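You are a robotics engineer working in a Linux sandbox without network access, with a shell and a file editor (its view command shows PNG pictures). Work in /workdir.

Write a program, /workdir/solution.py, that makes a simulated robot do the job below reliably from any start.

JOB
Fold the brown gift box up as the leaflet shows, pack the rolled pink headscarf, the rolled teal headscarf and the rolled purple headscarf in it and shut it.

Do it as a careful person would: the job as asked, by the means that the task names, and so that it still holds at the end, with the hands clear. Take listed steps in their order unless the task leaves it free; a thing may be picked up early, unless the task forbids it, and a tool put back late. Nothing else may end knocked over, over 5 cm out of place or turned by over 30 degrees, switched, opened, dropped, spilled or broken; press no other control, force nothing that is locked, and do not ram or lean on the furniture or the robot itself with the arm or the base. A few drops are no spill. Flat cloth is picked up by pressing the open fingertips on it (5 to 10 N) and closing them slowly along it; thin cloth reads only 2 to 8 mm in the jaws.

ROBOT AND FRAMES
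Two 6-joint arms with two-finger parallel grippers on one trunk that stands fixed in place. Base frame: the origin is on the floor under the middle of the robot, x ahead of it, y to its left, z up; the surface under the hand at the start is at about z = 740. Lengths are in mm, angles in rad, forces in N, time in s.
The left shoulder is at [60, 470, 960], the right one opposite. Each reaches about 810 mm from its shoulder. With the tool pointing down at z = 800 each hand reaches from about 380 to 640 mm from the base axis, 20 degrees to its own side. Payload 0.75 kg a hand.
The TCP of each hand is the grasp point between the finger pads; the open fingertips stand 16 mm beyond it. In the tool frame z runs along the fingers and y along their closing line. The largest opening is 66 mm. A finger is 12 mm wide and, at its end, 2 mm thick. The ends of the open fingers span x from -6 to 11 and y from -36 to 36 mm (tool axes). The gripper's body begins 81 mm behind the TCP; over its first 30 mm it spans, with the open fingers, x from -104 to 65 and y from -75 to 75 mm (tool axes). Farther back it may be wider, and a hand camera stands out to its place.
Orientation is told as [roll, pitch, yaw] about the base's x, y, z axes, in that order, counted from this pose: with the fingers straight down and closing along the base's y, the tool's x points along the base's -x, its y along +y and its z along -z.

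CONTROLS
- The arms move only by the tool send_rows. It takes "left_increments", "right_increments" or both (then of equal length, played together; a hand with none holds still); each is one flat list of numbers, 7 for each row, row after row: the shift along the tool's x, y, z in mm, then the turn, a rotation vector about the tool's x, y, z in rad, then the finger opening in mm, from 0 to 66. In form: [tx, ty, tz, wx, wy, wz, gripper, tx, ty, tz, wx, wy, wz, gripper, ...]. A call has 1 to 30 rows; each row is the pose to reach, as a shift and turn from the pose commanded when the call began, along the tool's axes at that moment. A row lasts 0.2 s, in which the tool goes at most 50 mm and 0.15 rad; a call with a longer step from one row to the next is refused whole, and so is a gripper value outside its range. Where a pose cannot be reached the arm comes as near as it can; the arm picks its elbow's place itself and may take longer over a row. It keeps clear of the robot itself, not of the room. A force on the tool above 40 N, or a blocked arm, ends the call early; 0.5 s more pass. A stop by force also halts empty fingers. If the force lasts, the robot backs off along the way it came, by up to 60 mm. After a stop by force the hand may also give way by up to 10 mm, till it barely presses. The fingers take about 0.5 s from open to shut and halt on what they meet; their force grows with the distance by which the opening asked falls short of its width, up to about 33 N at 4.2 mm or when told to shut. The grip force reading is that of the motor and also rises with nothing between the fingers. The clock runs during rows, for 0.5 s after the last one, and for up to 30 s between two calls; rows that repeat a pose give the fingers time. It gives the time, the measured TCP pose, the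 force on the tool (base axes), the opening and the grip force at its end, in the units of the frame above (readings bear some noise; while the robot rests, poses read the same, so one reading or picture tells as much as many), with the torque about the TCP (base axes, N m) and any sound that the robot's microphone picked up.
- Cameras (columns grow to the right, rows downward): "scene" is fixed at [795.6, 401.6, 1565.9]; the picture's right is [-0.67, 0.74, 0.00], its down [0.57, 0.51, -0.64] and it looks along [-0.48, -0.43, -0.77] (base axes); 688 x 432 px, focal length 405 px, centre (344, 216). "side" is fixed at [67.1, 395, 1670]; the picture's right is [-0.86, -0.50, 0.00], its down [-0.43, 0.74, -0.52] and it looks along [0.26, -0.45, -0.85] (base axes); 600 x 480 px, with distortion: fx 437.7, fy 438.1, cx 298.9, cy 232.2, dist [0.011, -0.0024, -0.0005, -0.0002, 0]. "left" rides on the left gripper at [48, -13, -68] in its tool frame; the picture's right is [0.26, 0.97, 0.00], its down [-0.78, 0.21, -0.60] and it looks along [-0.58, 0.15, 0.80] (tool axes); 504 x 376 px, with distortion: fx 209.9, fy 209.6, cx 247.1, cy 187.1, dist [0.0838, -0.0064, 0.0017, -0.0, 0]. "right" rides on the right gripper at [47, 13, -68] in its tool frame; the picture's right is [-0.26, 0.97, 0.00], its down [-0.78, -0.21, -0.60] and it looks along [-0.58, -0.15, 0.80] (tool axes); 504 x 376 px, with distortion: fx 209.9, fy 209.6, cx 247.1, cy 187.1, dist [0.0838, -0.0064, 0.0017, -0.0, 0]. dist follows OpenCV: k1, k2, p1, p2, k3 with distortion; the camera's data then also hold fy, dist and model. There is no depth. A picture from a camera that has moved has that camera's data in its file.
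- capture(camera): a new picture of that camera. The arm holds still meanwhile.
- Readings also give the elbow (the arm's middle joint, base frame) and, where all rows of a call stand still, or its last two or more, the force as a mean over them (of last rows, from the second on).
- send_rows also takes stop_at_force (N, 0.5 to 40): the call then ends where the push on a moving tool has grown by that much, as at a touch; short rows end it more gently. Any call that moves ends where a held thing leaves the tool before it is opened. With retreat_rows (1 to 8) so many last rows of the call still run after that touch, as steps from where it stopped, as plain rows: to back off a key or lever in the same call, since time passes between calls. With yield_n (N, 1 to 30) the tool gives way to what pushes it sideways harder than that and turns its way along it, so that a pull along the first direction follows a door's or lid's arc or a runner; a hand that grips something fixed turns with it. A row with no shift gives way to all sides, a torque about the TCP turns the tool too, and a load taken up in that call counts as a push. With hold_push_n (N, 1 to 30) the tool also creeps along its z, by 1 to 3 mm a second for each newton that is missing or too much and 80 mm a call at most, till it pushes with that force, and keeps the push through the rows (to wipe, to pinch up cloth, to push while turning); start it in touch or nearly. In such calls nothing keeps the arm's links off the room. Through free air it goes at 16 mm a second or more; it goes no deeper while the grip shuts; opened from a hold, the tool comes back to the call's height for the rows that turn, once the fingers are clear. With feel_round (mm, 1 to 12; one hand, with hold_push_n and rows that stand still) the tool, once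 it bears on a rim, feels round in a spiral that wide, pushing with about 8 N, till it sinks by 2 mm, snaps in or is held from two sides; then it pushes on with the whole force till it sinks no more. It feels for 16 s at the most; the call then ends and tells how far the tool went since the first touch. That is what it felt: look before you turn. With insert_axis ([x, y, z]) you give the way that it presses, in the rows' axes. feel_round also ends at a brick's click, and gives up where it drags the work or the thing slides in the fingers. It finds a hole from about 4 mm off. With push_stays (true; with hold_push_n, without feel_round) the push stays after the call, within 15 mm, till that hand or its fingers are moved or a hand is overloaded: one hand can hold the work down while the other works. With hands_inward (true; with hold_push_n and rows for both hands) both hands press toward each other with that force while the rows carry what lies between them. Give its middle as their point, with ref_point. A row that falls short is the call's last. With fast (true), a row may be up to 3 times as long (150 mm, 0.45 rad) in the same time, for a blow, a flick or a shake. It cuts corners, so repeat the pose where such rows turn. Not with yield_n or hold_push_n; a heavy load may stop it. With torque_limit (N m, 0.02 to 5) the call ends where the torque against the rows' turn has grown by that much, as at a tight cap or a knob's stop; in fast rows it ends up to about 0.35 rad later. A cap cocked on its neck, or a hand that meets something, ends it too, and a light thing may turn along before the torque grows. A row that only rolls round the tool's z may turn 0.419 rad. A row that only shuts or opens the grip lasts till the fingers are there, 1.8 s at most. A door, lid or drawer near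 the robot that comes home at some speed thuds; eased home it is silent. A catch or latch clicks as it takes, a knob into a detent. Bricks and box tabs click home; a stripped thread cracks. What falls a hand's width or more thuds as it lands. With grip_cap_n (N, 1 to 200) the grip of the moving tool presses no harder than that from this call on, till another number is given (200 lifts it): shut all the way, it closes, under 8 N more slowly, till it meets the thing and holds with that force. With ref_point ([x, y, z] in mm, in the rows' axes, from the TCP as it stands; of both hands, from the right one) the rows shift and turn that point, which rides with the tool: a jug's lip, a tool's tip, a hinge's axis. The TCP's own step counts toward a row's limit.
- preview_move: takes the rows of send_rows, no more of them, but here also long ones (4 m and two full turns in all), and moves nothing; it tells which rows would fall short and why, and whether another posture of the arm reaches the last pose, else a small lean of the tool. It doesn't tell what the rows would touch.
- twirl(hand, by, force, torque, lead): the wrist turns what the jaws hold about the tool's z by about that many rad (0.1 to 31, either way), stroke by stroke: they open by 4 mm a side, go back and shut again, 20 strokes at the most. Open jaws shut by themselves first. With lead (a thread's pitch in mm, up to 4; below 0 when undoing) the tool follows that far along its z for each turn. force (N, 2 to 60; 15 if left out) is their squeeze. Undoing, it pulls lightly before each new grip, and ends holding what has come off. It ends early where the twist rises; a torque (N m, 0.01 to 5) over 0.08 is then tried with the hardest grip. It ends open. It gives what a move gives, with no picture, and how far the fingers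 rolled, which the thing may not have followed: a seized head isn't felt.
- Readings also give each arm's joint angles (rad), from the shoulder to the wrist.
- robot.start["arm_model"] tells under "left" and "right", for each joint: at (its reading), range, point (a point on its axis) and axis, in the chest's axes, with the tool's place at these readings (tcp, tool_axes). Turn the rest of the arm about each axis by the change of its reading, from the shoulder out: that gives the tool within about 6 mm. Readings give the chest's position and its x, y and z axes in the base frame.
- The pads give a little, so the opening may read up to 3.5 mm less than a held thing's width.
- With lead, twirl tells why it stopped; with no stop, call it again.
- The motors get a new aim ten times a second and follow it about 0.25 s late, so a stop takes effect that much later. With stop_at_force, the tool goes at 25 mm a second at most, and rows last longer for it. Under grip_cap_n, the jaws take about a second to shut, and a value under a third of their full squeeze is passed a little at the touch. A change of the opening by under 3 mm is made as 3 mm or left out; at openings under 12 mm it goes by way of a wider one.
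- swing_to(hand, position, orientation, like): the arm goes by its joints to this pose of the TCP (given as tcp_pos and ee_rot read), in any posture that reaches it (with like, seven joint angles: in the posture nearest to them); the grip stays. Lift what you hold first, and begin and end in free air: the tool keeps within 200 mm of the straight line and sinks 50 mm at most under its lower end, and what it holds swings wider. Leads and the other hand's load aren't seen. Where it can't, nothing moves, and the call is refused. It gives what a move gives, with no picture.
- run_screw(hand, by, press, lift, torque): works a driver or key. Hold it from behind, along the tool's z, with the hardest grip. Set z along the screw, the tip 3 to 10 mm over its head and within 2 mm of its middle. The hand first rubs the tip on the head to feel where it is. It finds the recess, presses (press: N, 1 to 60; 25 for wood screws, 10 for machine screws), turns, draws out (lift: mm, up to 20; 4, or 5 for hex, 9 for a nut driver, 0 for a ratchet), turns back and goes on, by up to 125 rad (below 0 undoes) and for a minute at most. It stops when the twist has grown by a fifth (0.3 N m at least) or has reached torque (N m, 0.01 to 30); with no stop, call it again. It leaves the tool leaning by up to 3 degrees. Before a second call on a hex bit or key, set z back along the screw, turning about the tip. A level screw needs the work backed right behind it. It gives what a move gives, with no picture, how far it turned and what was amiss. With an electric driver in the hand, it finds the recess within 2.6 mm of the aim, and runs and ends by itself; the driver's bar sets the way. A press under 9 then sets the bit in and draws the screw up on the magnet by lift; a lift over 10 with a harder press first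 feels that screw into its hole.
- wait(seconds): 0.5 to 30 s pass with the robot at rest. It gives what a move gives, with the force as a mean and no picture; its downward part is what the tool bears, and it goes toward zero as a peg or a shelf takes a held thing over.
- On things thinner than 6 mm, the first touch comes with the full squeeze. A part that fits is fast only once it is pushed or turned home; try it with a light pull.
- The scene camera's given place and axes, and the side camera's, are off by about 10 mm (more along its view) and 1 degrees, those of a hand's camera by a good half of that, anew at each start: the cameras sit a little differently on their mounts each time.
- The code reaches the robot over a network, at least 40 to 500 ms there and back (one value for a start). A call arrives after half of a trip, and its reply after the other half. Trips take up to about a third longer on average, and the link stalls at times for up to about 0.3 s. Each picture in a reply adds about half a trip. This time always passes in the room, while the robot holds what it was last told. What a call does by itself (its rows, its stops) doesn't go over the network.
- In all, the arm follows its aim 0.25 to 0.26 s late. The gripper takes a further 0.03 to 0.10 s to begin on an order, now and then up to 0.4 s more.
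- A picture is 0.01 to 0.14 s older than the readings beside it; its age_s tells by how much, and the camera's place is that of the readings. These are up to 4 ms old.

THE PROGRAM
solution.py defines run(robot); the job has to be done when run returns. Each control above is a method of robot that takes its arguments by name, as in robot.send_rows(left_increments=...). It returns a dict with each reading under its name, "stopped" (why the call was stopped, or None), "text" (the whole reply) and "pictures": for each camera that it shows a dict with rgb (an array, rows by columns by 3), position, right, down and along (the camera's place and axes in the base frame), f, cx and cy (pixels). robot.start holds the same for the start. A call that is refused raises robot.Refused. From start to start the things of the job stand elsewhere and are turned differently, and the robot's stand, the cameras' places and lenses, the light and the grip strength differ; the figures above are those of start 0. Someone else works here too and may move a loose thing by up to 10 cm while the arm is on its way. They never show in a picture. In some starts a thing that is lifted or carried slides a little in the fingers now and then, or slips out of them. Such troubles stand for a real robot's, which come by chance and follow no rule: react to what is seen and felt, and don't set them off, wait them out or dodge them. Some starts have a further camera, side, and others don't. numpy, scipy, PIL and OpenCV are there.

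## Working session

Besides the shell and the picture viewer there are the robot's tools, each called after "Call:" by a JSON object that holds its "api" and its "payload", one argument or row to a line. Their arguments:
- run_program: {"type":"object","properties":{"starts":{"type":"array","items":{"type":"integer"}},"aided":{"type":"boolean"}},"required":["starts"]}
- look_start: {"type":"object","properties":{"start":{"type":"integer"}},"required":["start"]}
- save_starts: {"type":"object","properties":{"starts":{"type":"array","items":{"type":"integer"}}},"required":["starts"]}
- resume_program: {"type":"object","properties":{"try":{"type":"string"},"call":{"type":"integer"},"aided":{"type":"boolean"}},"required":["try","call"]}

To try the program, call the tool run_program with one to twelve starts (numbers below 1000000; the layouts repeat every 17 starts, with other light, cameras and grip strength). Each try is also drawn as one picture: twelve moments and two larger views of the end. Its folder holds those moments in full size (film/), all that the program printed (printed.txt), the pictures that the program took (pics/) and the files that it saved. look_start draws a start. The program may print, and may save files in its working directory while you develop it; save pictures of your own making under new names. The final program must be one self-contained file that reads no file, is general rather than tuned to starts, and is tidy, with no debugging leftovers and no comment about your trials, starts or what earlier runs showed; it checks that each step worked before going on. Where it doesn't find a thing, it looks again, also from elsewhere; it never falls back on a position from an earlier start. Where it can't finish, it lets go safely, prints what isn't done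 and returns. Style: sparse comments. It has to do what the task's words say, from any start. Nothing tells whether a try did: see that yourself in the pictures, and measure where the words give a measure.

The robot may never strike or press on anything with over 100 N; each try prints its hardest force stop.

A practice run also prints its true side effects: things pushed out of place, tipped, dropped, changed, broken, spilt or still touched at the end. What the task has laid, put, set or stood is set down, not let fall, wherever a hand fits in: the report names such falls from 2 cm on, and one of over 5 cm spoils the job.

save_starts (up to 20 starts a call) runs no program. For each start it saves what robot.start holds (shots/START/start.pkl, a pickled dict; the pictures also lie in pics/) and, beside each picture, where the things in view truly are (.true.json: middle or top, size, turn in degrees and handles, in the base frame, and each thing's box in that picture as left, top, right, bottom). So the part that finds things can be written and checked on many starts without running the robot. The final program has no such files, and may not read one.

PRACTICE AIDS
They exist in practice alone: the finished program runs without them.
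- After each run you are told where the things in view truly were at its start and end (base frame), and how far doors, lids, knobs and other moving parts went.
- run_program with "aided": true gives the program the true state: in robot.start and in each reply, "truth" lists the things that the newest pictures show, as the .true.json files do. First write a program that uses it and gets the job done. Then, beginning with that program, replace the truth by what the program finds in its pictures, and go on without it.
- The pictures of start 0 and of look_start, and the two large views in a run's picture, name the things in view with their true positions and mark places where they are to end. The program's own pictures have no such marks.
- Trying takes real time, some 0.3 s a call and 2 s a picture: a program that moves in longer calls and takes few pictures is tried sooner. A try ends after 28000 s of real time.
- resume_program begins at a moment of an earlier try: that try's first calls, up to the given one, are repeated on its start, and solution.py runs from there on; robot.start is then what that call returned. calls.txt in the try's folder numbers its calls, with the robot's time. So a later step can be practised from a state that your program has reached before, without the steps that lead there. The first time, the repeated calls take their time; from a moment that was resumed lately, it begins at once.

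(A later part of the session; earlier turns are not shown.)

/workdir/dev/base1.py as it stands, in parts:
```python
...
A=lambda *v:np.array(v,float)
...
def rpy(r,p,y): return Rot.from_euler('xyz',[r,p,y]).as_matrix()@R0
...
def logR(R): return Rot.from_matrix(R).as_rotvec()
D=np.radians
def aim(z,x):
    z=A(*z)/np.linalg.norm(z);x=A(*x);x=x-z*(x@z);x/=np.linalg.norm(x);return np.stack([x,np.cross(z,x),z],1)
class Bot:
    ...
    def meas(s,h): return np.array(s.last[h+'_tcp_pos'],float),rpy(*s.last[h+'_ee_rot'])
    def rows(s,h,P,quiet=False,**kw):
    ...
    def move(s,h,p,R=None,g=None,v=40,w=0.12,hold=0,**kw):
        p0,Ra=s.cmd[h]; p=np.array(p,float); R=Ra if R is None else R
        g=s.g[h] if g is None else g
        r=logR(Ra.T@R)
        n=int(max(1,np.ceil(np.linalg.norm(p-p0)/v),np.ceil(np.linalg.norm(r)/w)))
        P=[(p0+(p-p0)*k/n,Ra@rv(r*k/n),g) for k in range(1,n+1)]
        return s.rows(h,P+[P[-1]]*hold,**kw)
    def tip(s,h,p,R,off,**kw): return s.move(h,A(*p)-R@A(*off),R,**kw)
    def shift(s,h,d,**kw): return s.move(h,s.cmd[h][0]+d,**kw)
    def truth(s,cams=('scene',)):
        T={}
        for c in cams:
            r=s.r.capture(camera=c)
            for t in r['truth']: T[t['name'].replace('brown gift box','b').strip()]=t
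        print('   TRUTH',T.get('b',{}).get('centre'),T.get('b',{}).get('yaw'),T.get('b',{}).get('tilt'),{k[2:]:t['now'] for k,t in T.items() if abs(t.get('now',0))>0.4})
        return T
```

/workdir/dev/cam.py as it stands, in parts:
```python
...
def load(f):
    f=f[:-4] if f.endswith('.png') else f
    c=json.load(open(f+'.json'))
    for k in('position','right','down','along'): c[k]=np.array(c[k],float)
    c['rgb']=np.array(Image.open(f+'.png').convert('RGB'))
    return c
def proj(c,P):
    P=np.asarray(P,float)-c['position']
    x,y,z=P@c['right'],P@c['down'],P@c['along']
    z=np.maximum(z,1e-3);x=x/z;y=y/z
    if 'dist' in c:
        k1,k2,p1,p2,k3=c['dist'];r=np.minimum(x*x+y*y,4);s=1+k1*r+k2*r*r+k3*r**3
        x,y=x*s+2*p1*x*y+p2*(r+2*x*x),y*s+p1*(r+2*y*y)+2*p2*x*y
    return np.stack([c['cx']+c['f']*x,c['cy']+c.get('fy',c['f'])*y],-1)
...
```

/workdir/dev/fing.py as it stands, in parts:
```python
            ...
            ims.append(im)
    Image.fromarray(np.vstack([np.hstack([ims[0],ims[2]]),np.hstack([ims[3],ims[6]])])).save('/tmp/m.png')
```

View /workdir/runs/005_start4/film.png

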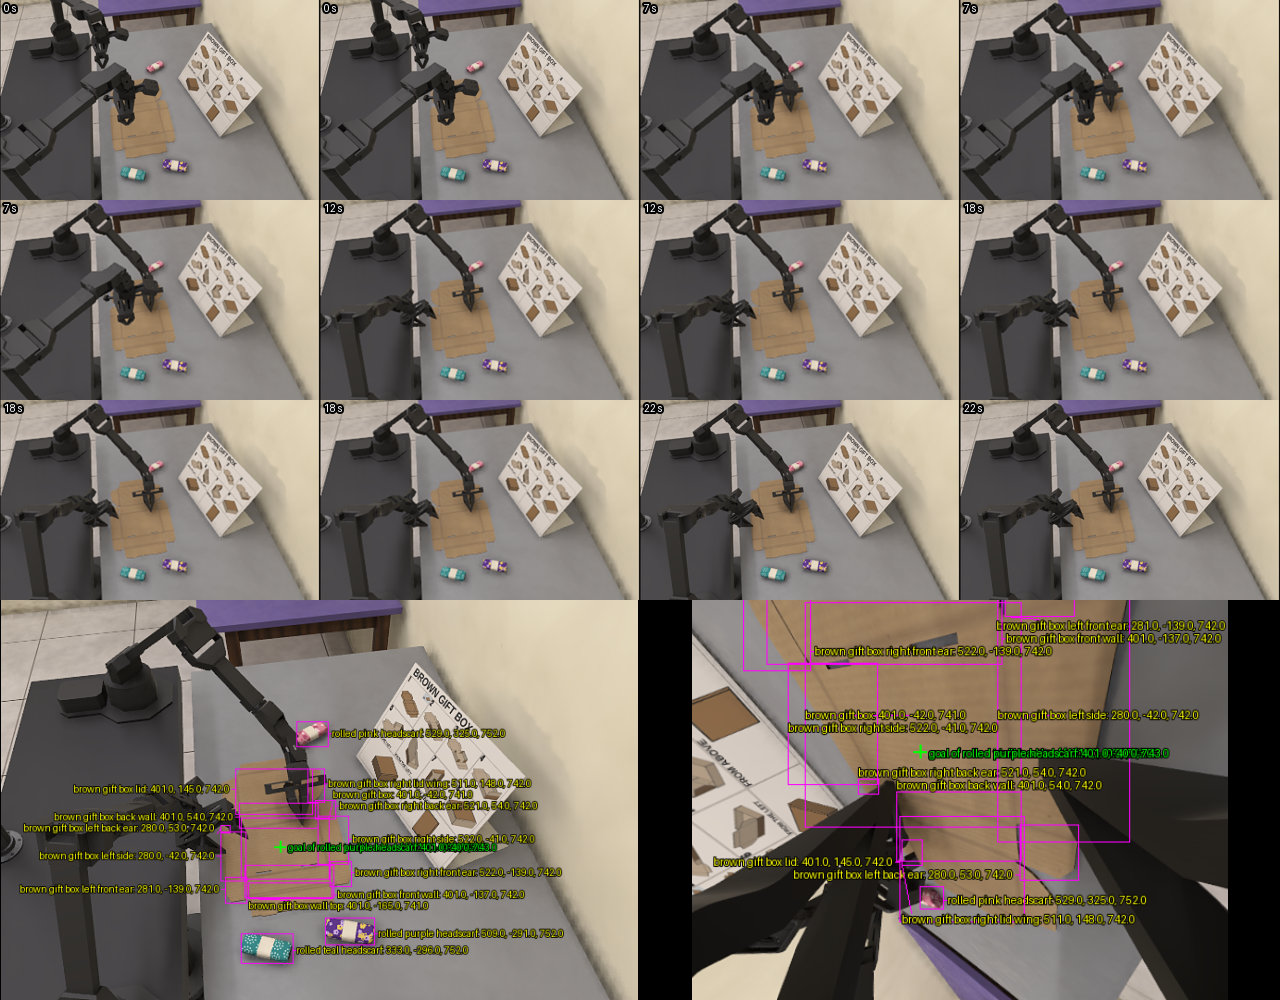

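```bash
cd /workdir; cat > /tmp/a.py <<'E'
import sys,glob;sys.path.insert(0,'dev')
from cam import *
from scipy.optimize import least_squares
np.set_printoptions(precision=0,suppress=True,linewidth=160)
C={i:load(f'shots/{i}/pics/000_scene') for i in range(17)}
for name,obs in dict(top={11:(155,322),12:(103,365),16:(87,314),13:(292,158),0:(236,92)},bot={11:(162,347),12:(115,394),16:(91,333),13:(292,185)}).items():
    s=least_squares(lambda p:np.concatenate([proj(C[i],p)-uv for i,uv in obs.items()]),[170,-600,830]);print(name,s.x,s.fun)
# top views
X,Y=np.meshgrid(np.arange(800,50,-2.5),np.arange(650,-650,-2.5),indexing='ij')
T=[]
for i in range(16):
    c=C[i+1];uv=proj(c,np.stack([X,Y,0*X+740],-1)).astype(np.float32)
    im=cv2.remap(c['rgb'],uv[...,0],uv[...,1],cv2.INTER_LINEAR)
    for x in range(100,800,100): im[int((800-x)/2.5),::4]=(255,0,0)
    for y in range(-600,601,200): im[::4,int((650-y)/2.5)]=(255,0,0)
    cv2.putText(im,str(i+1),(5,20),0,.7,(0,255,0),2)
    T.append(im)
Image.fromarray(np.vstack([np.hstack(T[k*4:k*4+4]) for k in range(4)])).save('/tmp/m.png')
E
python3 /tmp/a.py
```

```text
top [ 170. -602.  842.] [  3.  10.   1.  -1.  -3. -10.  -5.   1.   6.  -4.]
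bot [ 166. -608.  780.] [  1.  11.  -2.  -3.   3. -12.  -4.  -1.]
```

View /tmp/m.png

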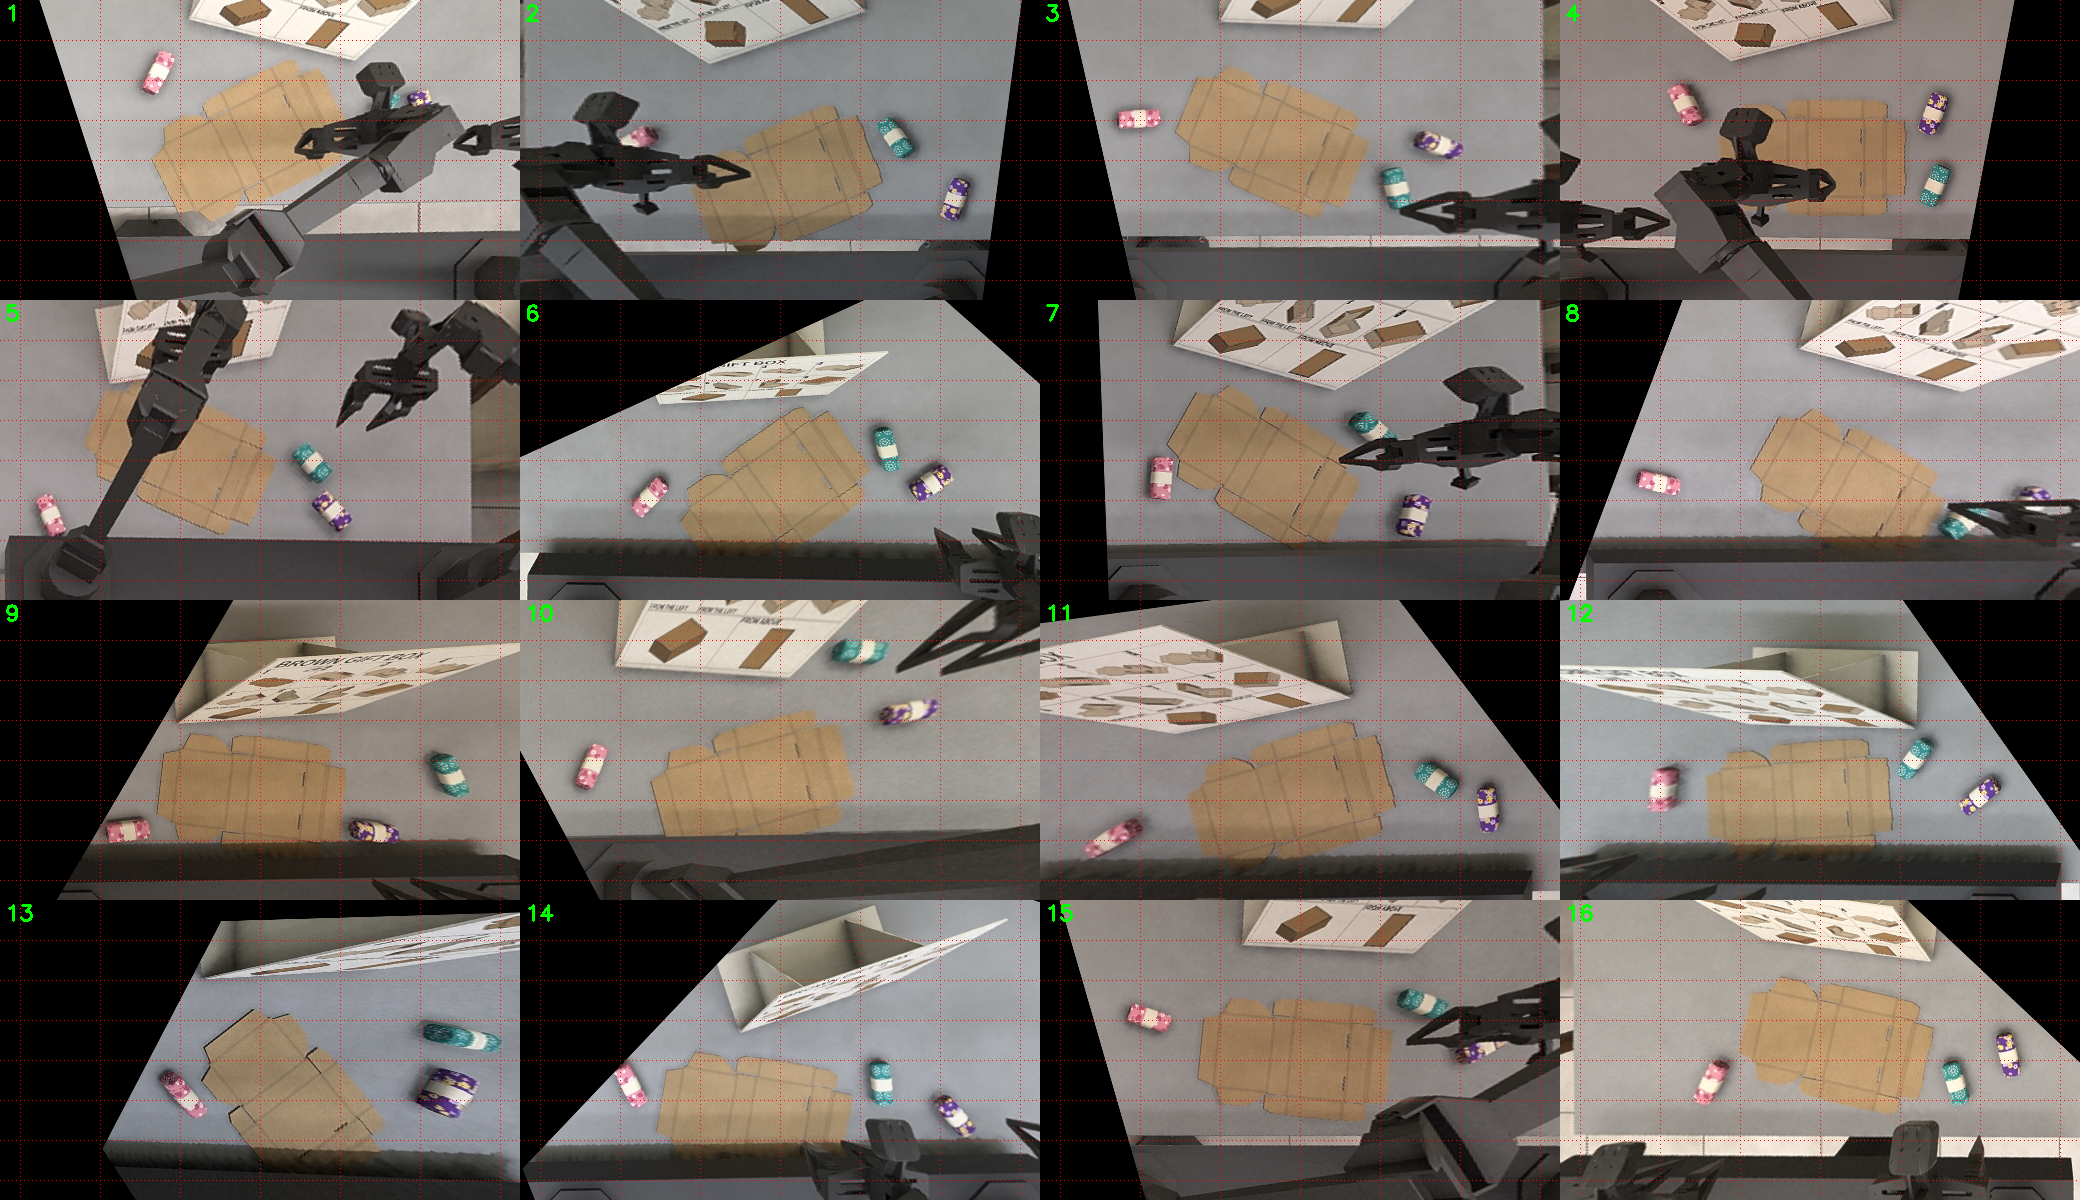

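```bash
cd /workdir
cat dev/base1.py > solution.py; cat >> solution.py <<'E'
def run(robot):
    b=Bot(robot);B=A(401,-42,740)
    RL=aim([0,-1,-1],[0,1,-1])
    b.tip('left',B+[60,50,100],RL,[2.6,0,16],g=0,quiet=True)
    b.tip('left',B+[60,50,20],RL,[2.6,0,16],quiet=True)
    b.shift('left',A(0,0,-40),v=4,stop_at_force=4)
    b.shift('left',A(0,0,-8),v=4)
    R=aim([np.sin(D(8)),0,-np.cos(D(8))],[0,-1,0])
    lo=A(2.6,-33.2*np.sign(R[2,1]),16)
    b.tip('right',B+[-150,-35,100],R,lo,quiet=True)
    b.tip('right',B+[-150,-35,20],R,lo)
    b.truth(('right',))
    b.shift('right',A(0,0,-40),v=4,stop_at_force=3)
    b.truth(('right',))
    for i in range(4):
        b.shift('right',A(6,0,0),v=3)
        b.truth(('right',))
    for i in range(5):
        b.shift('right',A(2,0,4),v=2)
        b.truth(('right',))
E
```

```text
(no output)
```

Call:
{"api": "run_program", "payload": {
  "starts": [4],
  "aided": true
}}

```text
start 4: the program ran to its end; ended at 25 s after 27 calls; force stops 0; side effects: scarf box is still touched; picture: runs/006_start4/film.png
truly, at the start (base frame, mm): brown gift box middle [401.0, -42.0, 741.0], turned 0.0 degrees; rolled pink headscarf middle [529.0, 325.0, 752.0], turned 117.0 degrees; brown gift box inside top [401.0, -40.0, 743.0], turned 0.0 degrees; rolled teal headscarf middle [333.0, -296.0, 752.0], turned -114.0 degrees; rolled purple headscarf middle [509.0, -291.0, 752.0], turned -111.0 degrees; brown gift box left back ear middle [280.0, 53.0, 741.0], turned to 0.0 degrees (shut 90.0, open 0.0); brown gift box left lid wing middle [290.0, 147.0, 741.0], turned to 0.0 degrees (shut 90.0, open 0.0); brown gift box inner wall middle [401.0, -192.0, 741.0], turned to -0.0 degrees (shut 90.0, open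 0.0); brown gift box wall top middle [401.0, -165.0, 741.0], turned to -0.0 degrees (shut 90.0, open 0.0); brown gift box left side middle [280.0, -42.0, 741.0], turned to 0.0 degrees (shut 90.0, open 0.0); brown gift box front wall middle [401.0, -137.0, 741.0], turned to -0.0 degrees (shut 90.0, open 0.0); brown gift box back wall middle [401.0, 54.0, 741.0], turned to -0.0 degrees (shut 90.0, open 0.0); brown gift box left front ear middle [281.0, -139.0, 741.0], turned to -0.0 degrees (shut 90.0, open 0.0); brown gift box lid middle [400.0, 145.0, 741.0], turned to -0.0 degrees (shut 90.0, open 0.0); brown gift box lid flap middle [400.0, 231.0, 741.0], turned to 0.0 degrees (shut 90.0, open 0.0); brown gift box right front ear middle [522.0, -139.0, 741.0], turned to -0.0 degrees (shut 90.0, open 0.0)
truly, at the end (base frame, mm): brown gift box middle [411.0, -41.0, 742.0], turned 2.0 degrees; rolled pink headscarf middle [529.0, 325.0, 752.0], turned 117.0 degrees; brown gift box inside top [411.0, -39.0, 743.0], turned 2.0 degrees; rolled teal headscarf middle [333.0, -296.0, 752.0], turned -114.0 degrees; rolled purple headscarf middle [509.0, -291.0, 752.0], turned -111.0 degrees; brown gift box left side middle [291.0, -44.0, 742.0], turned to -0.0 degrees (shut 90.0, open 0.0); brown gift box back wall middle [408.0, 55.0, 742.0], turned to -0.0 degrees (shut 90.0, open 0.0); brown gift box right back ear middle [529.0, 58.0, 742.0], turned to 0.0 degrees (shut 90.0, open 0.0); brown gift box left front ear middle [293.0, -142.0, 742.0], turned to 0.0 degrees (shut 90.0, open 0.0); brown gift box right side middle [532.0, -37.0, 741.0], turned to 0.0 degrees (shut 90.0, open 0.0); brown gift box front wall middle [414.0, -137.0, 742.0], turned to 0.0 degrees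 (shut 90.0, open 0.0); brown gift box left back ear middle [288.0, 51.0, 742.0], turned to 0.0 degrees (shut 90.0, open 0.0); brown gift box lid middle [406.0, 145.0, 742.0], turned to 0.0 degrees (shut 90.0, open 0.0); brown gift box wall top middle [415.0, -164.0, 742.0], turned to -0.0 degrees (shut 90.0, open 0.0); brown gift box right lid wing middle [516.0, 151.0, 741.0], turned to 0.0 degrees (shut 90.0, open 0.0); brown gift box inner wall middle [415.0, -191.0, 742.0], turned to -0.0 degrees (shut 90.0, open 0.0)
truly, parts that move: brown gift box left back ear turns from 90 (shut) to 0 (open) degrees: 0 at the start, 0 to 0 on the way, 0 at the end; brown gift box left lid wing turns from 90 (shut) to 0 (open) degrees: 0 at the start, 0 to 0 on the way, -0 at the end; brown gift box inner wall turns from 90 (shut) to 0 (open) degrees: -0 at the start, -0 to -0 on the way, -0 at the end; brown gift box wall top turns from 90 (shut) to 0 (open) degrees: -0 at the start, -0 to -0 on the way, -0 at the end; brown gift box left side turns from 90 (shut) to 0 (open) degrees: 0 at the start, 0 to 0 on the way, -0 at the end; brown gift box front wall turns from 90 (shut) to 0 (open) degrees: -0 at the start, -0 to -0 on the way, 0 at the end; brown gift box back wall turns from 90 (shut) to 0 (open) degrees: -0 at the start, -0 to -0 on the way, -0 at the end; brown gift box left front ear turns from 90 (shut) to 0 (open) degrees: -0 at the start, -0 to -0 on the way, 0 at the end
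    ["stopped in row 7 (left hand): the force on the tool changed by as much as was asked; the commanded pose now lies on the row's line, as far along as the tool got"]
l meas [459.2  16.  756.7] err [-1.8 -1.5 23.5] [-0.4  0.4  0.1] F [1.3, -0.3, 2.4] w 0.0 19.1
l meas [460.   15.  756.8] err [ 0.8 -1.   8.1] [-0.1 -0.1  0.2] F [-3.2, 1.2, 4.6] w 0.0 19.3
r meas [285.2 -73.6 785.6] err [3.5 0.8 5.1] [ 0.3 -0.7  0. ] F [1.5, 0.5, 0.5] w 66.1 0.0
   TRUTH [401.0, -42.0, 741.0] 0.0 0 {}
    ["stopped in row 8 (right hand): the force on the tool changed by as much as was asked; the commanded pose now lies on the row's line, as far along as the tool got"]
r meas [284.9 -74.3 763.3] err [ 3.2  0.1 22.8] [-0.1 -0.7  0.3] F [-0.6, -1.4, 0.4] w 66.1 0.0
   TRUTH [401.0, -42.0, 742.0] 0.0 0 {}
r meas [287.7 -75.2 763.6] err [-3.2 -0.9  0.3] [-0.2 -0.  -0. ] F [-2.0, -3.1, 1.2] w 66.1 0.1
   TRUTH [401.0, -42.0, 742.0] 0.0 0 {}
r meas [293.2 -74.2 764.9] err [-3.7  0.1  1.6] [-0.3  0.4 -0.3] F [-2.0, -3.2, 0.8] w 66.1 0.1
   TRUTH [403.0, -41.0, 742.0] 0.0 0 {}
r meas [299.3 -74.5 765.2] err [-3.6 -0.2  1.9] [-0.3  0.4 -0.3] F [-3.0, -2.7, 1.1] w 66.1 0.2
   TRUTH [408.0, -42.0, 742.0] 1.0 0 {}
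r meas [304.7 -72.7 765.9] err [-4.2  1.6  2.6] [-0.2  0.4 -0.2] F [-1.6, -3.5, 2.1] w 66.1 0.1
   TRUTH [411.0, -41.0, 742.0] 2.0 0 {}
r meas [307.4 -75.3 766.1] err [-3.5 -1.  -1.2] [-0.6  0.6 -0.3] F [-1.0, -1.0, -0.4] w 66.1 0.1
   TRUTH [411.0, -41.0, 742.0] 2.0 0 {}
r meas [307.9 -77.3 766.2] err [-5.  -3.  -5.1] [-1.1  0.9 -0.3] F [-0.9, -1.0, -1.6] w 66.1 0.1
   TRUTH [411.0, -41.0, 742.0] 2.0 0 {}
r meas [309.7 -78.7 767. ] err [-5.2 -4.4 -8.3] [-1.3  1.  -0.2] F [-0.3, -0.4, -1.7] w 66.1 0.0
   TRUTH [411.0, -41.0, 742.0] 2.0 0 {}
r meas [311.  -79.  768.9] err [ -5.9  -4.7 -10.4] [-1.4  0.9 -0.2] F [-1.1, 0.7, -1.6] w 66.1 0.0
   TRUTH [411.0, -41.0, 742.0] 2.0 0 {}
r meas [314.  -79.5 773.3] err [ -4.9  -5.2 -10. ] [-1.4  0.9 -0.2] F [-0.6, -0.6, -2.1] w 66.1 0.2
   TRUTH [411.0, -41.0, 742.0] 2.0 0 {}
```

```bash
cd /workdir && cat > dev/kin.py <<'E'
SH={'left':A(60,470,960),'right':A(60,-470,960)}
SG={'left':A(-1,1,1,-1,1,-1),'right':np.ones(6)}
L1,L2,L3,OFF=305.94,300.,199.7,0.19740
def Ry(a): return np.array([[np.cos(a),0,np.sin(a)],[0,1,0],[-np.sin(a),0,np.cos(a)]])
def Rz(a): return np.array([[np.cos(a),-np.sin(a),0],[np.sin(a),np.cos(a),0],[0,0,1]])
def fk(h,q):
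    B=Rz(q[0]);F=B@Ry(q[1]+q[2]);R=F@Rz(q[3])@Ry(q[4])@Rz(q[5])
    return SH[h]+L1*(B@Ry(q[1]+OFF))[:,2]+L2*F[:,2]+L3*R[:,2],R
def ik(h,p,R):
    w=p-L3*R[:,2]-SH[h];d=np.linalg.norm(w)
    if d>L1+L2-.01: return None
    q0=np.arctan2(w[1],w[0]);a=np.arctan2(np.hypot(w[0],w[1]),w[2])
    u=a-np.arccos((L1**2+d*d-L2**2)/(2*L1*d));f=a+np.arccos((L2**2+d*d-L1**2)/(2*L2*d))
    M=(Rz(q0)@Ry(f)).T@R
    return A(q0,u-OFF,f-u+OFF,np.arctan2(M[1,2],M[0,2]),np.arccos(M[2,2]),np.arctan2(M[2,1],-M[2,0]))
def joints(r,h): return np.array(r[h+'_joint angles'])[[0,1,3,4,5,6]]*SG[h]
E
cat dev/base1.py dev/kin.py > solution.py; cat >> solution.py <<'E'
def run(robot):
    b=Bot(robot);LOG=[]
    def log(h,tag): LOG.append((h,tag,b.last['time'],ik(h,*b.cmd[h]),joints(b.last,h),b.cmd[h][0],b.meas(h),b.last[h+'_force']))
    b.move('left',[330,330,900],rpy(0,0,0),quiet=True)
    for h,p,R in(('right',[330,-60,830],rpy(0,0,1.2)),('left',[330,200,830],rpy(-.5,0.3,0.3))):
        b.move(h,p,R,quiet=True);log(h,'go')
        for i in range(4):
            b.last=robot.wait(seconds=[.5,1,3,10][i]);log(h,'wait')
        for j in range(6):
            q=ik(h,*b.cmd[h])
            for d in [1]*7+[-1]*14+[1]*7:
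                q[j]+=d*(.005 if j<3 else .008);b.move(h,*fk(h,q),quiet=True);log(h,f'j{j}')
        for i in range(3):
            b.move(h,*b.cmd[h],hold=5,quiet=True);log(h,'rep')
    pickle.dump(LOG,open('log.pkl','wb'))
E
```

```text
(no output)
```

Call:
{"api": "run_program", "payload": {
  "starts": [4]
}}

```text
start 4: the program ran to its end; ended at 310 s after 353 calls; force stops 0; side effects: none; picture: runs/007_start4/film.png
truly, at the start (base frame, mm): brown gift box middle [401.0, -42.0, 741.0], turned 0.0 degrees; rolled pink headscarf middle [529.0, 325.0, 752.0], turned 117.0 degrees; brown gift box inside top [401.0, -40.0, 743.0], turned 0.0 degrees; rolled teal headscarf middle [333.0, -296.0, 752.0], turned -114.0 degrees; rolled purple headscarf middle [509.0, -291.0, 752.0], turned -111.0 degrees; brown gift box left back ear middle [280.0, 53.0, 741.0], turned to 0.0 degrees (shut 90.0, open 0.0); brown gift box left lid wing middle [290.0, 147.0, 741.0], turned to 0.0 degrees (shut 90.0, open 0.0); brown gift box inner wall middle [401.0, -192.0, 741.0], turned to -0.0 degrees (shut 90.0, open 0.0); brown gift box wall top middle [401.0, -165.0, 741.0], turned to -0.0 degrees (shut 90.0, open 0.0); brown gift box left side middle [280.0, -42.0, 741.0], turned to 0.0 degrees (shut 90.0, open 0.0); brown gift box front wall middle [401.0, -137.0, 741.0], turned to -0.0 degrees (shut 90.0, open 0.0); brown gift box back wall middle [401.0, 54.0, 741.0], turned to -0.0 degrees (shut 90.0, open 0.0); brown gift box left front ear middle [281.0, -139.0, 741.0], turned to -0.0 degrees (shut 90.0, open 0.0); brown gift box lid middle [400.0, 145.0, 741.0], turned to -0.0 degrees (shut 90.0, open 0.0); brown gift box lid flap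 middle [400.0, 231.0, 741.0], turned to 0.0 degrees (shut 90.0, open 0.0); brown gift box right front ear middle [522.0, -139.0, 741.0], turned to -0.0 degrees (shut 90.0, open 0.0)
truly, at the end (base frame, mm): brown gift box middle [401.0, -42.0, 741.0], turned 0.0 degrees; rolled pink headscarf middle [529.0, 325.0, 752.0], turned 117.0 degrees; brown gift box inside top [401.0, -40.0, 743.0], turned 0.0 degrees; rolled teal headscarf middle [333.0, -296.0, 752.0], turned -114.0 degrees; rolled purple headscarf middle [509.0, -291.0, 752.0], turned -111.0 degrees; brown gift box left side middle [280.0, -42.0, 741.0], turned to 0.0 degrees (shut 90.0, open 0.0); brown gift box left lid wing middle [290.0, 147.0, 741.0], turned to 0.0 degrees (shut 90.0, open 0.0); brown gift box lid flap middle [400.0, 231.0, 741.0], turned to 0.0 degrees (shut 90.0, open 0.0); brown gift box lid middle [400.0, 145.0, 741.0], turned to -0.0 degrees (shut 90.0, open 0.0); brown gift box left front ear middle [281.0, -139.0, 741.0], turned to -0.0 degrees (shut 90.0, open 0.0); brown gift box front wall middle [401.0, -137.0, 741.0], turned to -0.0 degrees (shut 90.0, open 0.0); brown gift box left back ear middle [280.0, 53.0, 741.0], turned to 0.0 degrees (shut 90.0, open 0.0); brown gift box back wall middle [401.0, 54.0, 741.0], turned to -0.0 degrees (shut 90.0, open 0.0); brown gift box wall top middle [401.0, -165.0, 741.0], turned to -0.0 degrees (shut 90.0, open 0.0); brown gift box inner wall middle [401.0, -192.0, 741.0], turned to -0.0 degrees (shut 90.0, open 0.0); brown gift box right lid wing middle [511.0, 148.0, 741.0], turned to 0.0 degrees (shut 90.0, open 0.0)
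truly, parts that move: brown gift box left back ear turns from 90 (shut) to 0 (open) degrees: 0 at the start, 0 to 0 on the way, 0 at the end; brown gift box left lid wing turns from 90 (shut) to 0 (open) degrees: 0 at the start, 0 to 0 on the way, 0 at the end; brown gift box inner wall turns from 90 (shut) to 0 (open) degrees: -0 at the start, -0 to -0 on the way, -0 at the end; brown gift box wall top turns from 90 (shut) to 0 (open) degrees: -0 at the start, -0 to -0 on the way, -0 at the end; brown gift box left side turns from 90 (shut) to 0 (open) degrees: 0 at the start, 0 to 0 on the way, 0 at the end; brown gift box front wall turns from 90 (shut) to 0 (open) degrees: -0 at the start, -0 to -0 on the way, -0 at the end; brown gift box back wall turns from 90 (shut) to 0 (open) degrees: -0 at the start, -0 to -0 on the way, -0 at the end; brown gift box left front ear turns from 90 (shut) to 0 (open) degrees: -0 at the start, -0 to -0 on the way, -0 at the end
```

```bash
cd /workdir; python3 -c "import matplotlib; print(matplotlib.__version__)"; cat > /tmp/a.py <<'E'
import pickle,numpy as np
L=pickle.load(open('runs/007_start4/log.pkl','rb'))
for h in('right','left'):
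    for l in L:
        if l[0]==h and l[1] in('go','wait'): print(h,l[1],l[2],np.round((l[4]-l[3])*1000).astype(int))
    for j in range(6):
        print('j',j,' '.join('%d'%round((l[4]-l[3])[j]*1000) for l in L if l[0]==h and l[1]==f'j{j}'))
    print('j1 during j2..',' '.join('%d'%round((l[4]-l[3])[1]*1000) for l in L if l[0]==h and l[1]in('j2','j3')))
E
python3 /tmp/a.py
```

```text
right go 4.7 [-7  5 -5 -5 12 10]
right wait 5.8 [-7  7 -7 -5 10 10]
right wait 7.3 [-7  7 -8 -5 10 10]
right wait 10.9 [ -7   8 -10  -5  10   8]
right wait 21.4 [ -5  10 -14  -5  10   8]
j 0 -9 -10 -10 -11 -8 -7 -7 -2 3 8 6 6 4 3 3 3 6 4 6 7 7 0 -5 -10 -8 -6 -9 -9
j 1 5 4 0 1 2 1 3 8 13 18 23 28 31 31 26 31 32 28 28 28 26 21 16 11 6 1 -2 0
j 2 -6 -10 -15 -18 -14 -16 -17 -10 -5 -4 -4 -1 4 -3 0 2 1 -2 -1 -1 2 -3 -8 -6 -9 -12 -16 -8
j 3 -10 -11 -10 -13 -10 -10 -9 -10 -10 -2 -3 -6 -6 -7 -8 -1 -2 -1 -2 -4 -3 -11 -9 -8 -9 -8 -8 -5
j 4 -5 5 -2 -10 -7 -1 -9 6 1 11 7 3 9 5 2 5 4 -2 8 6 1 -1 -9 -3 1 2 -3 1
j 5 0 -8 -2 -3 -8 -4 -5 7 15 11 8 6 12 8 2 8 4 10 9 3 10 2 -1 -7 -5 -2 -10 -10
j1 during j2.. 0 0 3 3 3 3 3 3 3 3 3 3 3 5 5 5 5 5 5 5 5 5 5 5 5 5 5 5 5 5 5 5 5 5 5 5 5 5 5 5 5 5 5 5 5 5 7 7 7 7 7 5 7 7 7 7
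left go 158.8 [ 7 -7 -9  1 15 -3]
left wait 159.9 [ 7 -5 -9 -6 15  0]
left wait 161.4 [ 7 -5 -9 -6 13  0]
left wait 165.0 [ 7 -5 -9 -6 13  0]
left wait 175.6 [ 5 -3 -7 -6 13  0]
j 0 0 -5 -8 -10 -10 -13 -11 -4 1 1 6 5 5 1 5 6 4 6 5 3 5 0 -3 -3 -5 -6 -6 -9
j 1 -3 -3 -3 -4 -4 -5 -5 0 5 10 15 20 20 19 17 15 17 15 15 11 16 9 4 -1 -6 -7 -7 -9
j 2 -8 -8 -6 -4 -9 -7 -10 -5 0 5 10 11 11 9 7 5 8 11 4 6 2 -3 -8 -8 -9 -7 -12 -15
j 3 -16 -11 -19 -19 -18 -24 -22 -14 -9 -5 -18 -11 -7 -16 -13 -7 -13 -7 -15 -8 -16 -19 -15 -23 -24 -18 -15 -23
j 4 5 6 0 2 6 2 -1 7 8 7 7 11 12 13 0 6 13 7 13 10 10 10 4 0 0 5 5 10
j 5 -1 4 -3 2 -6 0 9 14 18 23 17 25 15 16 17 18 19 18 18 12 15 7 11 5 5 8 0 6
j1 during j2.. -7 -7 -7 -7 -2 -2 -2 -2 -2 -2 -2 -2 -2 -2 -2 -2 -2 -2 -2 -2 -2 -2 -2 0 -2 0 0 0 0 0 0 0 0 0 0 0 0 0 0 0 0 0 0 0 0 0 0 0 0 0 0 0 0 0 0 0Traceback (most recent call last):
  File "<string>", line 1, in <module>
    import matplotlib; print(matplotlib.__version__)
    ^^^^^^^^^^^^^^^^^
ModuleNotFoundError: No module named 'matplotlib'
```

```bash
cd /workdir; cat >> dev/kin.py <<'E'
def jac(h,q):
    p,R=fk(h,q);J=np.zeros((6,6))
    for j in range(6):
        e=np.zeros(6);e[j]=1e-5;p2,R2=fk(h,q+e);J[:3,j]=(p2-p)/1e-5;J[3:,j]=logR(R2@R.T)/1e-5
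    return J
E
cat dev/base1.py dev/kin.py > /tmp/a.py; cat >> /tmp/a.py <<'E'
np.set_printoptions(precision=2)
L=pickle.load(open('runs/007_start4/log.pkl','rb'))
for h in('right','left'):
    X=[];Y=[];E=[]
    for l in L:
        if l[0]!=h: continue
        J=jac(h,l[4]);J[:3]/=1000;M=np.linalg.inv(J.T)[:3]
        X.append(np.c_[M*(l[4]-l[3]),np.eye(3)]);Y.append(l[7]);p,R=fk(h,l[4]);E.append(np.r_[p-l[6][0],1000*logR(R@l[6][1].T)])
    X=np.vstack(X);Y=np.concatenate(Y);k=np.linalg.lstsq(X,Y,rcond=None)[0];print(h,k,(Y-X@k).std(),np.mean(E,0),np.std(E,0))
    print(np.linalg.inv(J[:3]@np.diag(1/k[:6])@J[:3].T)/1000)
E
python3 /tmp/a.py
```

```text
right [  13.9    35.46   16.12 -115.99  -52.66   -4.27   -0.59   -0.8     0.94] 0.9116739110051657 [ 0.17  0.17 -0.44 -0.98  0.75  0.15] [0.3  0.27 0.38 1.17 1.02 1.02]
[[ 0.2   0.21 -0.19]
 [ 0.21  0.37 -0.29]
 [-0.19 -0.29  0.32]]
left [ 10.58  35.78  30.46 -12.22  -3.1    1.26  -0.57   0.32  -0.19] 0.683556274050946 [ 0.32 -0.21 -0.05 -0.42  0.26 -0.89] [0.3  0.2  0.3  0.76 1.12 1.12]
[[-0.08  0.05  0.13]
 [ 0.05  0.11 -0.05]
 [ 0.13 -0.05  0.03]]
```

```bash
cd /workdir
cat dev/base1.py dev/kin.py > solution.py; cat >> solution.py <<'E'
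def run(robot):
    b=Bot(robot);B=A(401,-42,740);LOG=[]
    def log(h): LOG.append((h,ik(h,*b.cmd[h]),joints(b.last,h),b.last[h+'_force'],b.last[h+'_ft_torque']))
    RL=aim([0,-1,-1.3],[0,1,-1])
    b.tip('left',B+[60,50,100],RL,[2.6,0,16],g=0,quiet=True)
    b.tip('left',B+[60,50,20],RL,[2.6,0,16],quiet=True);log('left')
    for i in range(10):
        b.shift('left',A(0,0,-5),v=3,quiet=i%3!=0);log('left')
    R=aim([np.sin(D(8)),0,-np.cos(D(8))],[0,-1,0])
    lo=A(2.6,-33.2*np.sign(R[2,1]),16)
    b.tip('right',B+[-155,-35,100],R,lo,quiet=True)
    b.tip('right',B+[-155,-35,20],R,lo)
    b.shift('right',A(0,0,-25),v=4);log('right')
    b.truth(('right',))
    for i in range(4):
        b.shift('right',A(7,0,0),v=3);log('right')
        b.truth(('right',))
    for i in range(6):
        b.shift('right',A(2,0,5),v=2);log('right')
        b.truth(('right',))
    pickle.dump(LOG,open('log.pkl','wb'))
E
```

```text
(no output)
```

Call:
{"api": "run_program", "payload": {
  "starts": [4],
  "aided": true
}}

```text
start 4: the program ran to its end; ended at 33 s after 36 calls; force stops 0; side effects: scarf box is still touched; picture: runs/008_start4/film.png
truly, at the start (base frame, mm): brown gift box middle [401.0, -42.0, 741.0], turned 0.0 degrees; rolled pink headscarf middle [529.0, 325.0, 752.0], turned 117.0 degrees; brown gift box inside top [401.0, -40.0, 743.0], turned 0.0 degrees; rolled teal headscarf middle [333.0, -296.0, 752.0], turned -114.0 degrees; rolled purple headscarf middle [509.0, -291.0, 752.0], turned -111.0 degrees; brown gift box left back ear middle [280.0, 53.0, 741.0], turned to 0.0 degrees (shut 90.0, open 0.0); brown gift box left lid wing middle [290.0, 147.0, 741.0], turned to 0.0 degrees (shut 90.0, open 0.0); brown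 gift box inner wall middle [401.0, -192.0, 741.0], turned to -0.0 degrees (shut 90.0, open 0.0); brown gift box wall top middle [401.0, -165.0, 741.0], turned to -0.0 degrees (shut 90.0, open 0.0); brown gift box left side middle [280.0, -42.0, 741.0], turned to 0.0 degrees (shut 90.0, open 0.0); brown gift box front wall middle [401.0, -137.0, 741.0], turned to -0.0 degrees (shut 90.0, open 0.0); brown gift box back wall middle [401.0, 54.0, 741.0], turned to -0.0 degrees (shut 90.0, open 0.0); brown gift box left front ear middle [281.0, -139.0, 741.0], turned to -0.0 degrees (shut 90.0, open 0.0); brown gift box lid middle [400.0, 145.0, 741.0], turned to -0.0 degrees (shut 90.0, open 0.0); brown gift box lid flap middle [400.0, 231.0, 741.0], turned to 0.0 degrees (shut 90.0, open 0.0); brown gift box right front ear middle [522.0, -139.0, 741.0], turned to -0.0 degrees (shut 90.0, open 0.0)
truly, at the end (base frame, mm): brown gift box middle [413.0, -54.0, 741.0], turned 1.0 degrees; rolled pink headscarf middle [529.0, 325.0, 752.0], turned 117.0 degrees; brown gift box inside top [412.0, -53.0, 743.0], turned 1.0 degrees; rolled teal headscarf middle [333.0, -296.0, 752.0], turned -114.0 degrees; rolled purple headscarf middle [509.0, -291.0, 752.0], turned -111.0 degrees; brown gift box left side middle [292.0, -56.0, 742.0], turned to 0.9 degrees (shut 90.0, open 0.0); brown gift box right back ear middle [532.0, 42.0, 742.0], turned to 0.0 degrees (shut 90.0, open 0.0); brown gift box back wall middle [411.0, 41.0, 742.0], turned to 0.0 degrees (shut 90.0, open 0.0); brown gift box right side middle [533.0, -53.0, 742.0], turned to 0.0 degrees (shut 90.0, open 0.0); brown gift box left front ear middle [293.0, -153.0, 742.0], turned to 0.0 degrees (shut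 90.0, open 0.0); brown gift box left back ear middle [291.0, 39.0, 742.0], turned to 0.0 degrees (shut 90.0, open 0.0); brown gift box front wall middle [414.0, -150.0, 742.0], turned to 0.0 degrees (shut 90.0, open 0.0); brown gift box right lid wing middle [520.0, 136.0, 742.0], turned to 0.0 degrees (shut 90.0, open 0.0); brown gift box lid middle [410.0, 132.0, 742.0], turned to -0.0 degrees (shut 90.0, open 0.0); brown gift box wall top middle [414.0, -178.0, 742.0], turned to -0.0 degrees (shut 90.0, open 0.0); brown gift box right front ear middle [534.0, -150.0, 742.0], turned to 0.0 degrees (shut 90.0, open 0.0)
truly, parts that move: brown gift box left back ear turns from 90 (shut) to 0 (open) degrees: 0 at the start, 0 to 0 on the way, 0 at the end; brown gift box left lid wing turns from 90 (shut) to 0 (open) degrees: 0 at the start, 0 to 0 on the way, 0 at the end; brown gift box inner wall turns from 90 (shut) to 0 (open) degrees: -0 at the start, -0 to -0 on the way, -0 at the end; brown gift box wall top turns from 90 (shut) to 0 (open) degrees: -0 at the start, -0 to -0 on the way, -0 at the end; brown gift box left side turns from 90 (shut) to 0 (open) degrees: 0 at the start, 0 to 3.7 on the way, 0.9 at the end; brown gift box front wall turns from 90 (shut) to 0 (open) degrees: -0 at the start, -0 to -0 on the way, 0 at the end; brown gift box back wall turns from 90 (shut) to 0 (open) degrees: -0 at the start, -0 to 0.1 on the way, 0 at the end; brown gift box left front ear turns from 90 (shut) to 0 (open) degrees: -0 at the start, -0 to -0 on the way, 0 at the end
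l meas [458.5  14.7 772.2] err [-2.5 -1.   2.9] [-0.4  0.4 -0.2] F [-1.0, 1.5, 1.3] w 0.0 19.1
l meas [458.9  14.6 756.8] err [-2.1 -1.1  2.5] [-0.2  0.6  0. ] F [-2.9, 2.3, 2.8] w 0.0 19.9
l meas [462.5   9.8 756.5] err [ 1.5 -5.9 17.2] [-1.6 -0.   0.1] F [-6.0, 6.4, 12.6] w 0.0 19.7
l meas [466.4   4.8 756. ] err [  5.4 -10.9  31.7] [-2.8 -0.7  0.1] F [-7.4, 8.1, 21.5] w 0.0 20.0
r meas [282.5 -72.9 784.6] err [5.8 1.5 4.1] [ 0.3 -0.7  0.3] F [0.4, 0.8, 0.9] w 66.1 0.1
r meas [282.1 -73.3 763.3] err [5.4 1.1 7.8] [ 0.1 -0.7  0.1] F [-2.5, -2.7, 11.0] w 66.1 0.1
   TRUTH [410.0, -52.0, 741.0] 0.0 0 {}
r meas [282.1 -72.9 763.2] err [-1.6  1.5  7.7] [ 0.  -0.6  0.5] F [-5.0, -6.6, 14.1] w 66.1 0.1
   TRUTH [410.0, -52.0, 741.0] 0.0 0 {}
r meas [282.2 -72.3 762.9] err [-8.5  2.1  7.4] [-0.3 -0.3  1. ] F [-8.6, -9.1, 16.7] w 66.1 0.0
   TRUTH [410.0, -53.0, 741.0] 0.0 0 {}
r meas [282.1 -71.5 762.7] err [-15.6   2.9   7.2] [-0.7  0.1  1.6] F [-11.8, -12.1, 19.4] w 66.1 0.3
   TRUTH [410.0, -53.0, 741.0] 0.0 0 {}
r meas [282.1 -70.7 762.6] err [-22.6   3.7   7.1] [-1.2  0.6  2.2] F [-16.4, -16.0, 23.7] w 66.1 0.4
   TRUTH [410.0, -53.0, 741.0] 0.0 0 {}
r meas [283.2 -70.6 762.3] err [-23.5   3.8   1.8] [-1.2  0.7  2.2] F [-14.9, -10.5, 15.7] w 66.1 0.4
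   TRUTH [410.0, -53.0, 741.0] 0.0 0 {}
r meas [302.1 -74.8 763.4] err [-6.6 -0.4 -2.1] [-0.6  0.1  0.5] F [-2.9, -3.3, 0.6] w 66.1 0.1
   TRUTH [411.0, -53.0, 741.0] 0.0 0 {}
r meas [302.5 -75.2 764.8] err [-8.2 -0.8 -5.7] [-1.   0.2  0.6] F [-4.3, -1.9, -0.7] w 66.1 0.1
   TRUTH [412.0, -54.0, 741.0] 0.0 0 {'left side': 2.0}
r meas [303.  -76.3 766.2] err [-9.7 -1.9 -9.3] [-1.5  0.5  0.7] F [-4.1, -1.6, -1.7] w 66.1 0.0
   TRUTH [412.0, -54.0, 741.0] 0.0 0 {'left side': 3.7}
r meas [306.5 -76.5 768.6] err [ -8.2  -2.1 -11.9] [-1.6  0.6  0.6] F [-0.6, -0.1, -2.4] w 66.1 0.0
   TRUTH [412.0, -54.0, 741.0] 1.0 0 {'left side': 0.9}
r meas [313.4 -78.6 773.3] err [ -3.3  -4.2 -12.2] [-1.5  0.3  0.2] F [-0.1, -1.1, -1.6] w 66.1 0.1
   TRUTH [413.0, -54.0, 741.0] 1.0 0 {'left side': 0.9}
```

```bash
cd /workdir; cat dev/base1.py dev/kin.py > /tmp/a.py; cat >> /tmp/a.py <<'E'
np.set_printoptions(precision=2)
L=pickle.load(open('runs/008_start4/log.pkl','rb'))
for h in('left','right'):
    T=[];Q=[]
    for l in L:
        if l[0]!=h: continue
        J=jac(h,l[2]);J[:3]/=1000;T.append(J.T@np.r_[l[3],l[4]]);Q.append((l[2]-l[1]))
    T=np.array(T);Q=np.array(Q)
    for j in range(6):
        k=np.polyfit(Q[:,j],T[:,j],1);print(h,j,k,'res',(np.polyval(k,Q[:,j])-T[:,j]).std().round(2),'range',(np.ptp(Q[:,j])*1000).round(), 'zero at',(-k[1]/k[0]*1000).round())
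E
python3 /tmp/a.py
```

```text
left 0 [-39.99  -0.29] res 0.37 range 2.0 zero at -7.0
left 1 [272.61   0.47] res 0.91 range 43.0 zero at -2.0
left 2 [234.96  -0.15] res 0.56 range 16.0 zero at 1.0
left 3 [51.61  0.23] res 0.1 range 23.0 zero at -5.0
left 4 [115.54  -0.6 ] res 0.29 range 11.0 zero at 5.0
left 5 [ 0.2  -0.04] res 0.02 range 15.0 zero at 176.0
right 0 [70.27 -0.16] res 0.44 range 54.0 zero at 2.0
right 1 [145.82  -1.75] res 0.96 range 50.0 zero at 12.0
right 2 [165.69   0.68] res 0.42 range 27.0 zero at -4.0
right 3 [84.51  1.1 ] res 0.19 range 16.0 zero at -13.0
right 4 [134.85  -0.03] res 0.46 range 33.0 zero at 0.0
right 5 [19.93 -0.21] res 0.09 range 13.0 zero at 11.0
```

```bash
cd /workdir
cat dev/base1.py dev/kin.py > solution.py; cat >> solution.py <<'E'
def run(robot):
    b=Bot(robot);LOG=[];rng=np.random.default_rng(1)
    B=[t for t in robot.start['truth'] if t['name']=='brown gift box'][0]
    C=A(*B['centre'])+Rz(D(B['yaw']))@A(0,50,0)
    for h,o,s in(('right','left',-1),('left','right',1)):
        b.move(o,[300,-s*480,1000],rpy(0,0,0),quiet=True)
        poses=[]
        while len(poses)<26:
            z=A(*rng.uniform(-.9,.9,2),-1);yaw=rng.uniform(-np.pi,np.pi)
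            R=aim(z,[np.cos(yaw),np.sin(yaw),0]);v=R@A(-.3,0,.95)
            if v[2]>-.75: continue
            cam=C+A(*rng.uniform(-60,60,2),0)-v*rng.uniform(190,260)
            p=cam-R@A(48,0,-68);q=ik(h,p,R)
            if q is None or q[2]<.4 or abs(q[5])>2.8 or not .5<q[4]<2.1 or abs(q[3])>1.6 or p[2]<830: continue
            if min((p+R@A(x,y,-81))[2] for x in(-104,65) for y in(-75,75))<870: continue
            poses.append((q,p,R))
        poses.sort(key=lambda e:e[0][5])
        for q,p,R in poses:
            q0=ik(h,*b.cmd[h]);n=int(np.ceil(max(abs(q-q0).max()/.1,1)))
            while True:
                P=[(*fk(h,q0+(q-q0)*k/n),66) for k in range(0,n+1)]
                if all(np.linalg.norm(a[0]-c[0])<45 and np.linalg.norm(logR(a[1].T@c[1]))<.14 for a,c in zip(P,P[1:])): break
                n+=1
            lift=max(0,830-min(a[0][2] for a in P))
            b.rows(h,P[1:],quiet=True)
            r=robot.capture(camera=h)
            LOG.append(dict(h=h,qc=ik(h,*b.cmd[h]),q=joints(b.last,h),meas=b.meas(h),pic=r['pictures'][h],F=b.last[h+'_force']))
        b.move(h,[330,s*200,950],quiet=True)
        q0=ik(h,*b.cmd[h]);b.move(h,[330,s*200,950],b.cmd[h][1]@Rz(-q0[5]),quiet=True)
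    pickle.dump((B,LOG),open('log.pkl','wb'))
E
```

```text
(no output)
```

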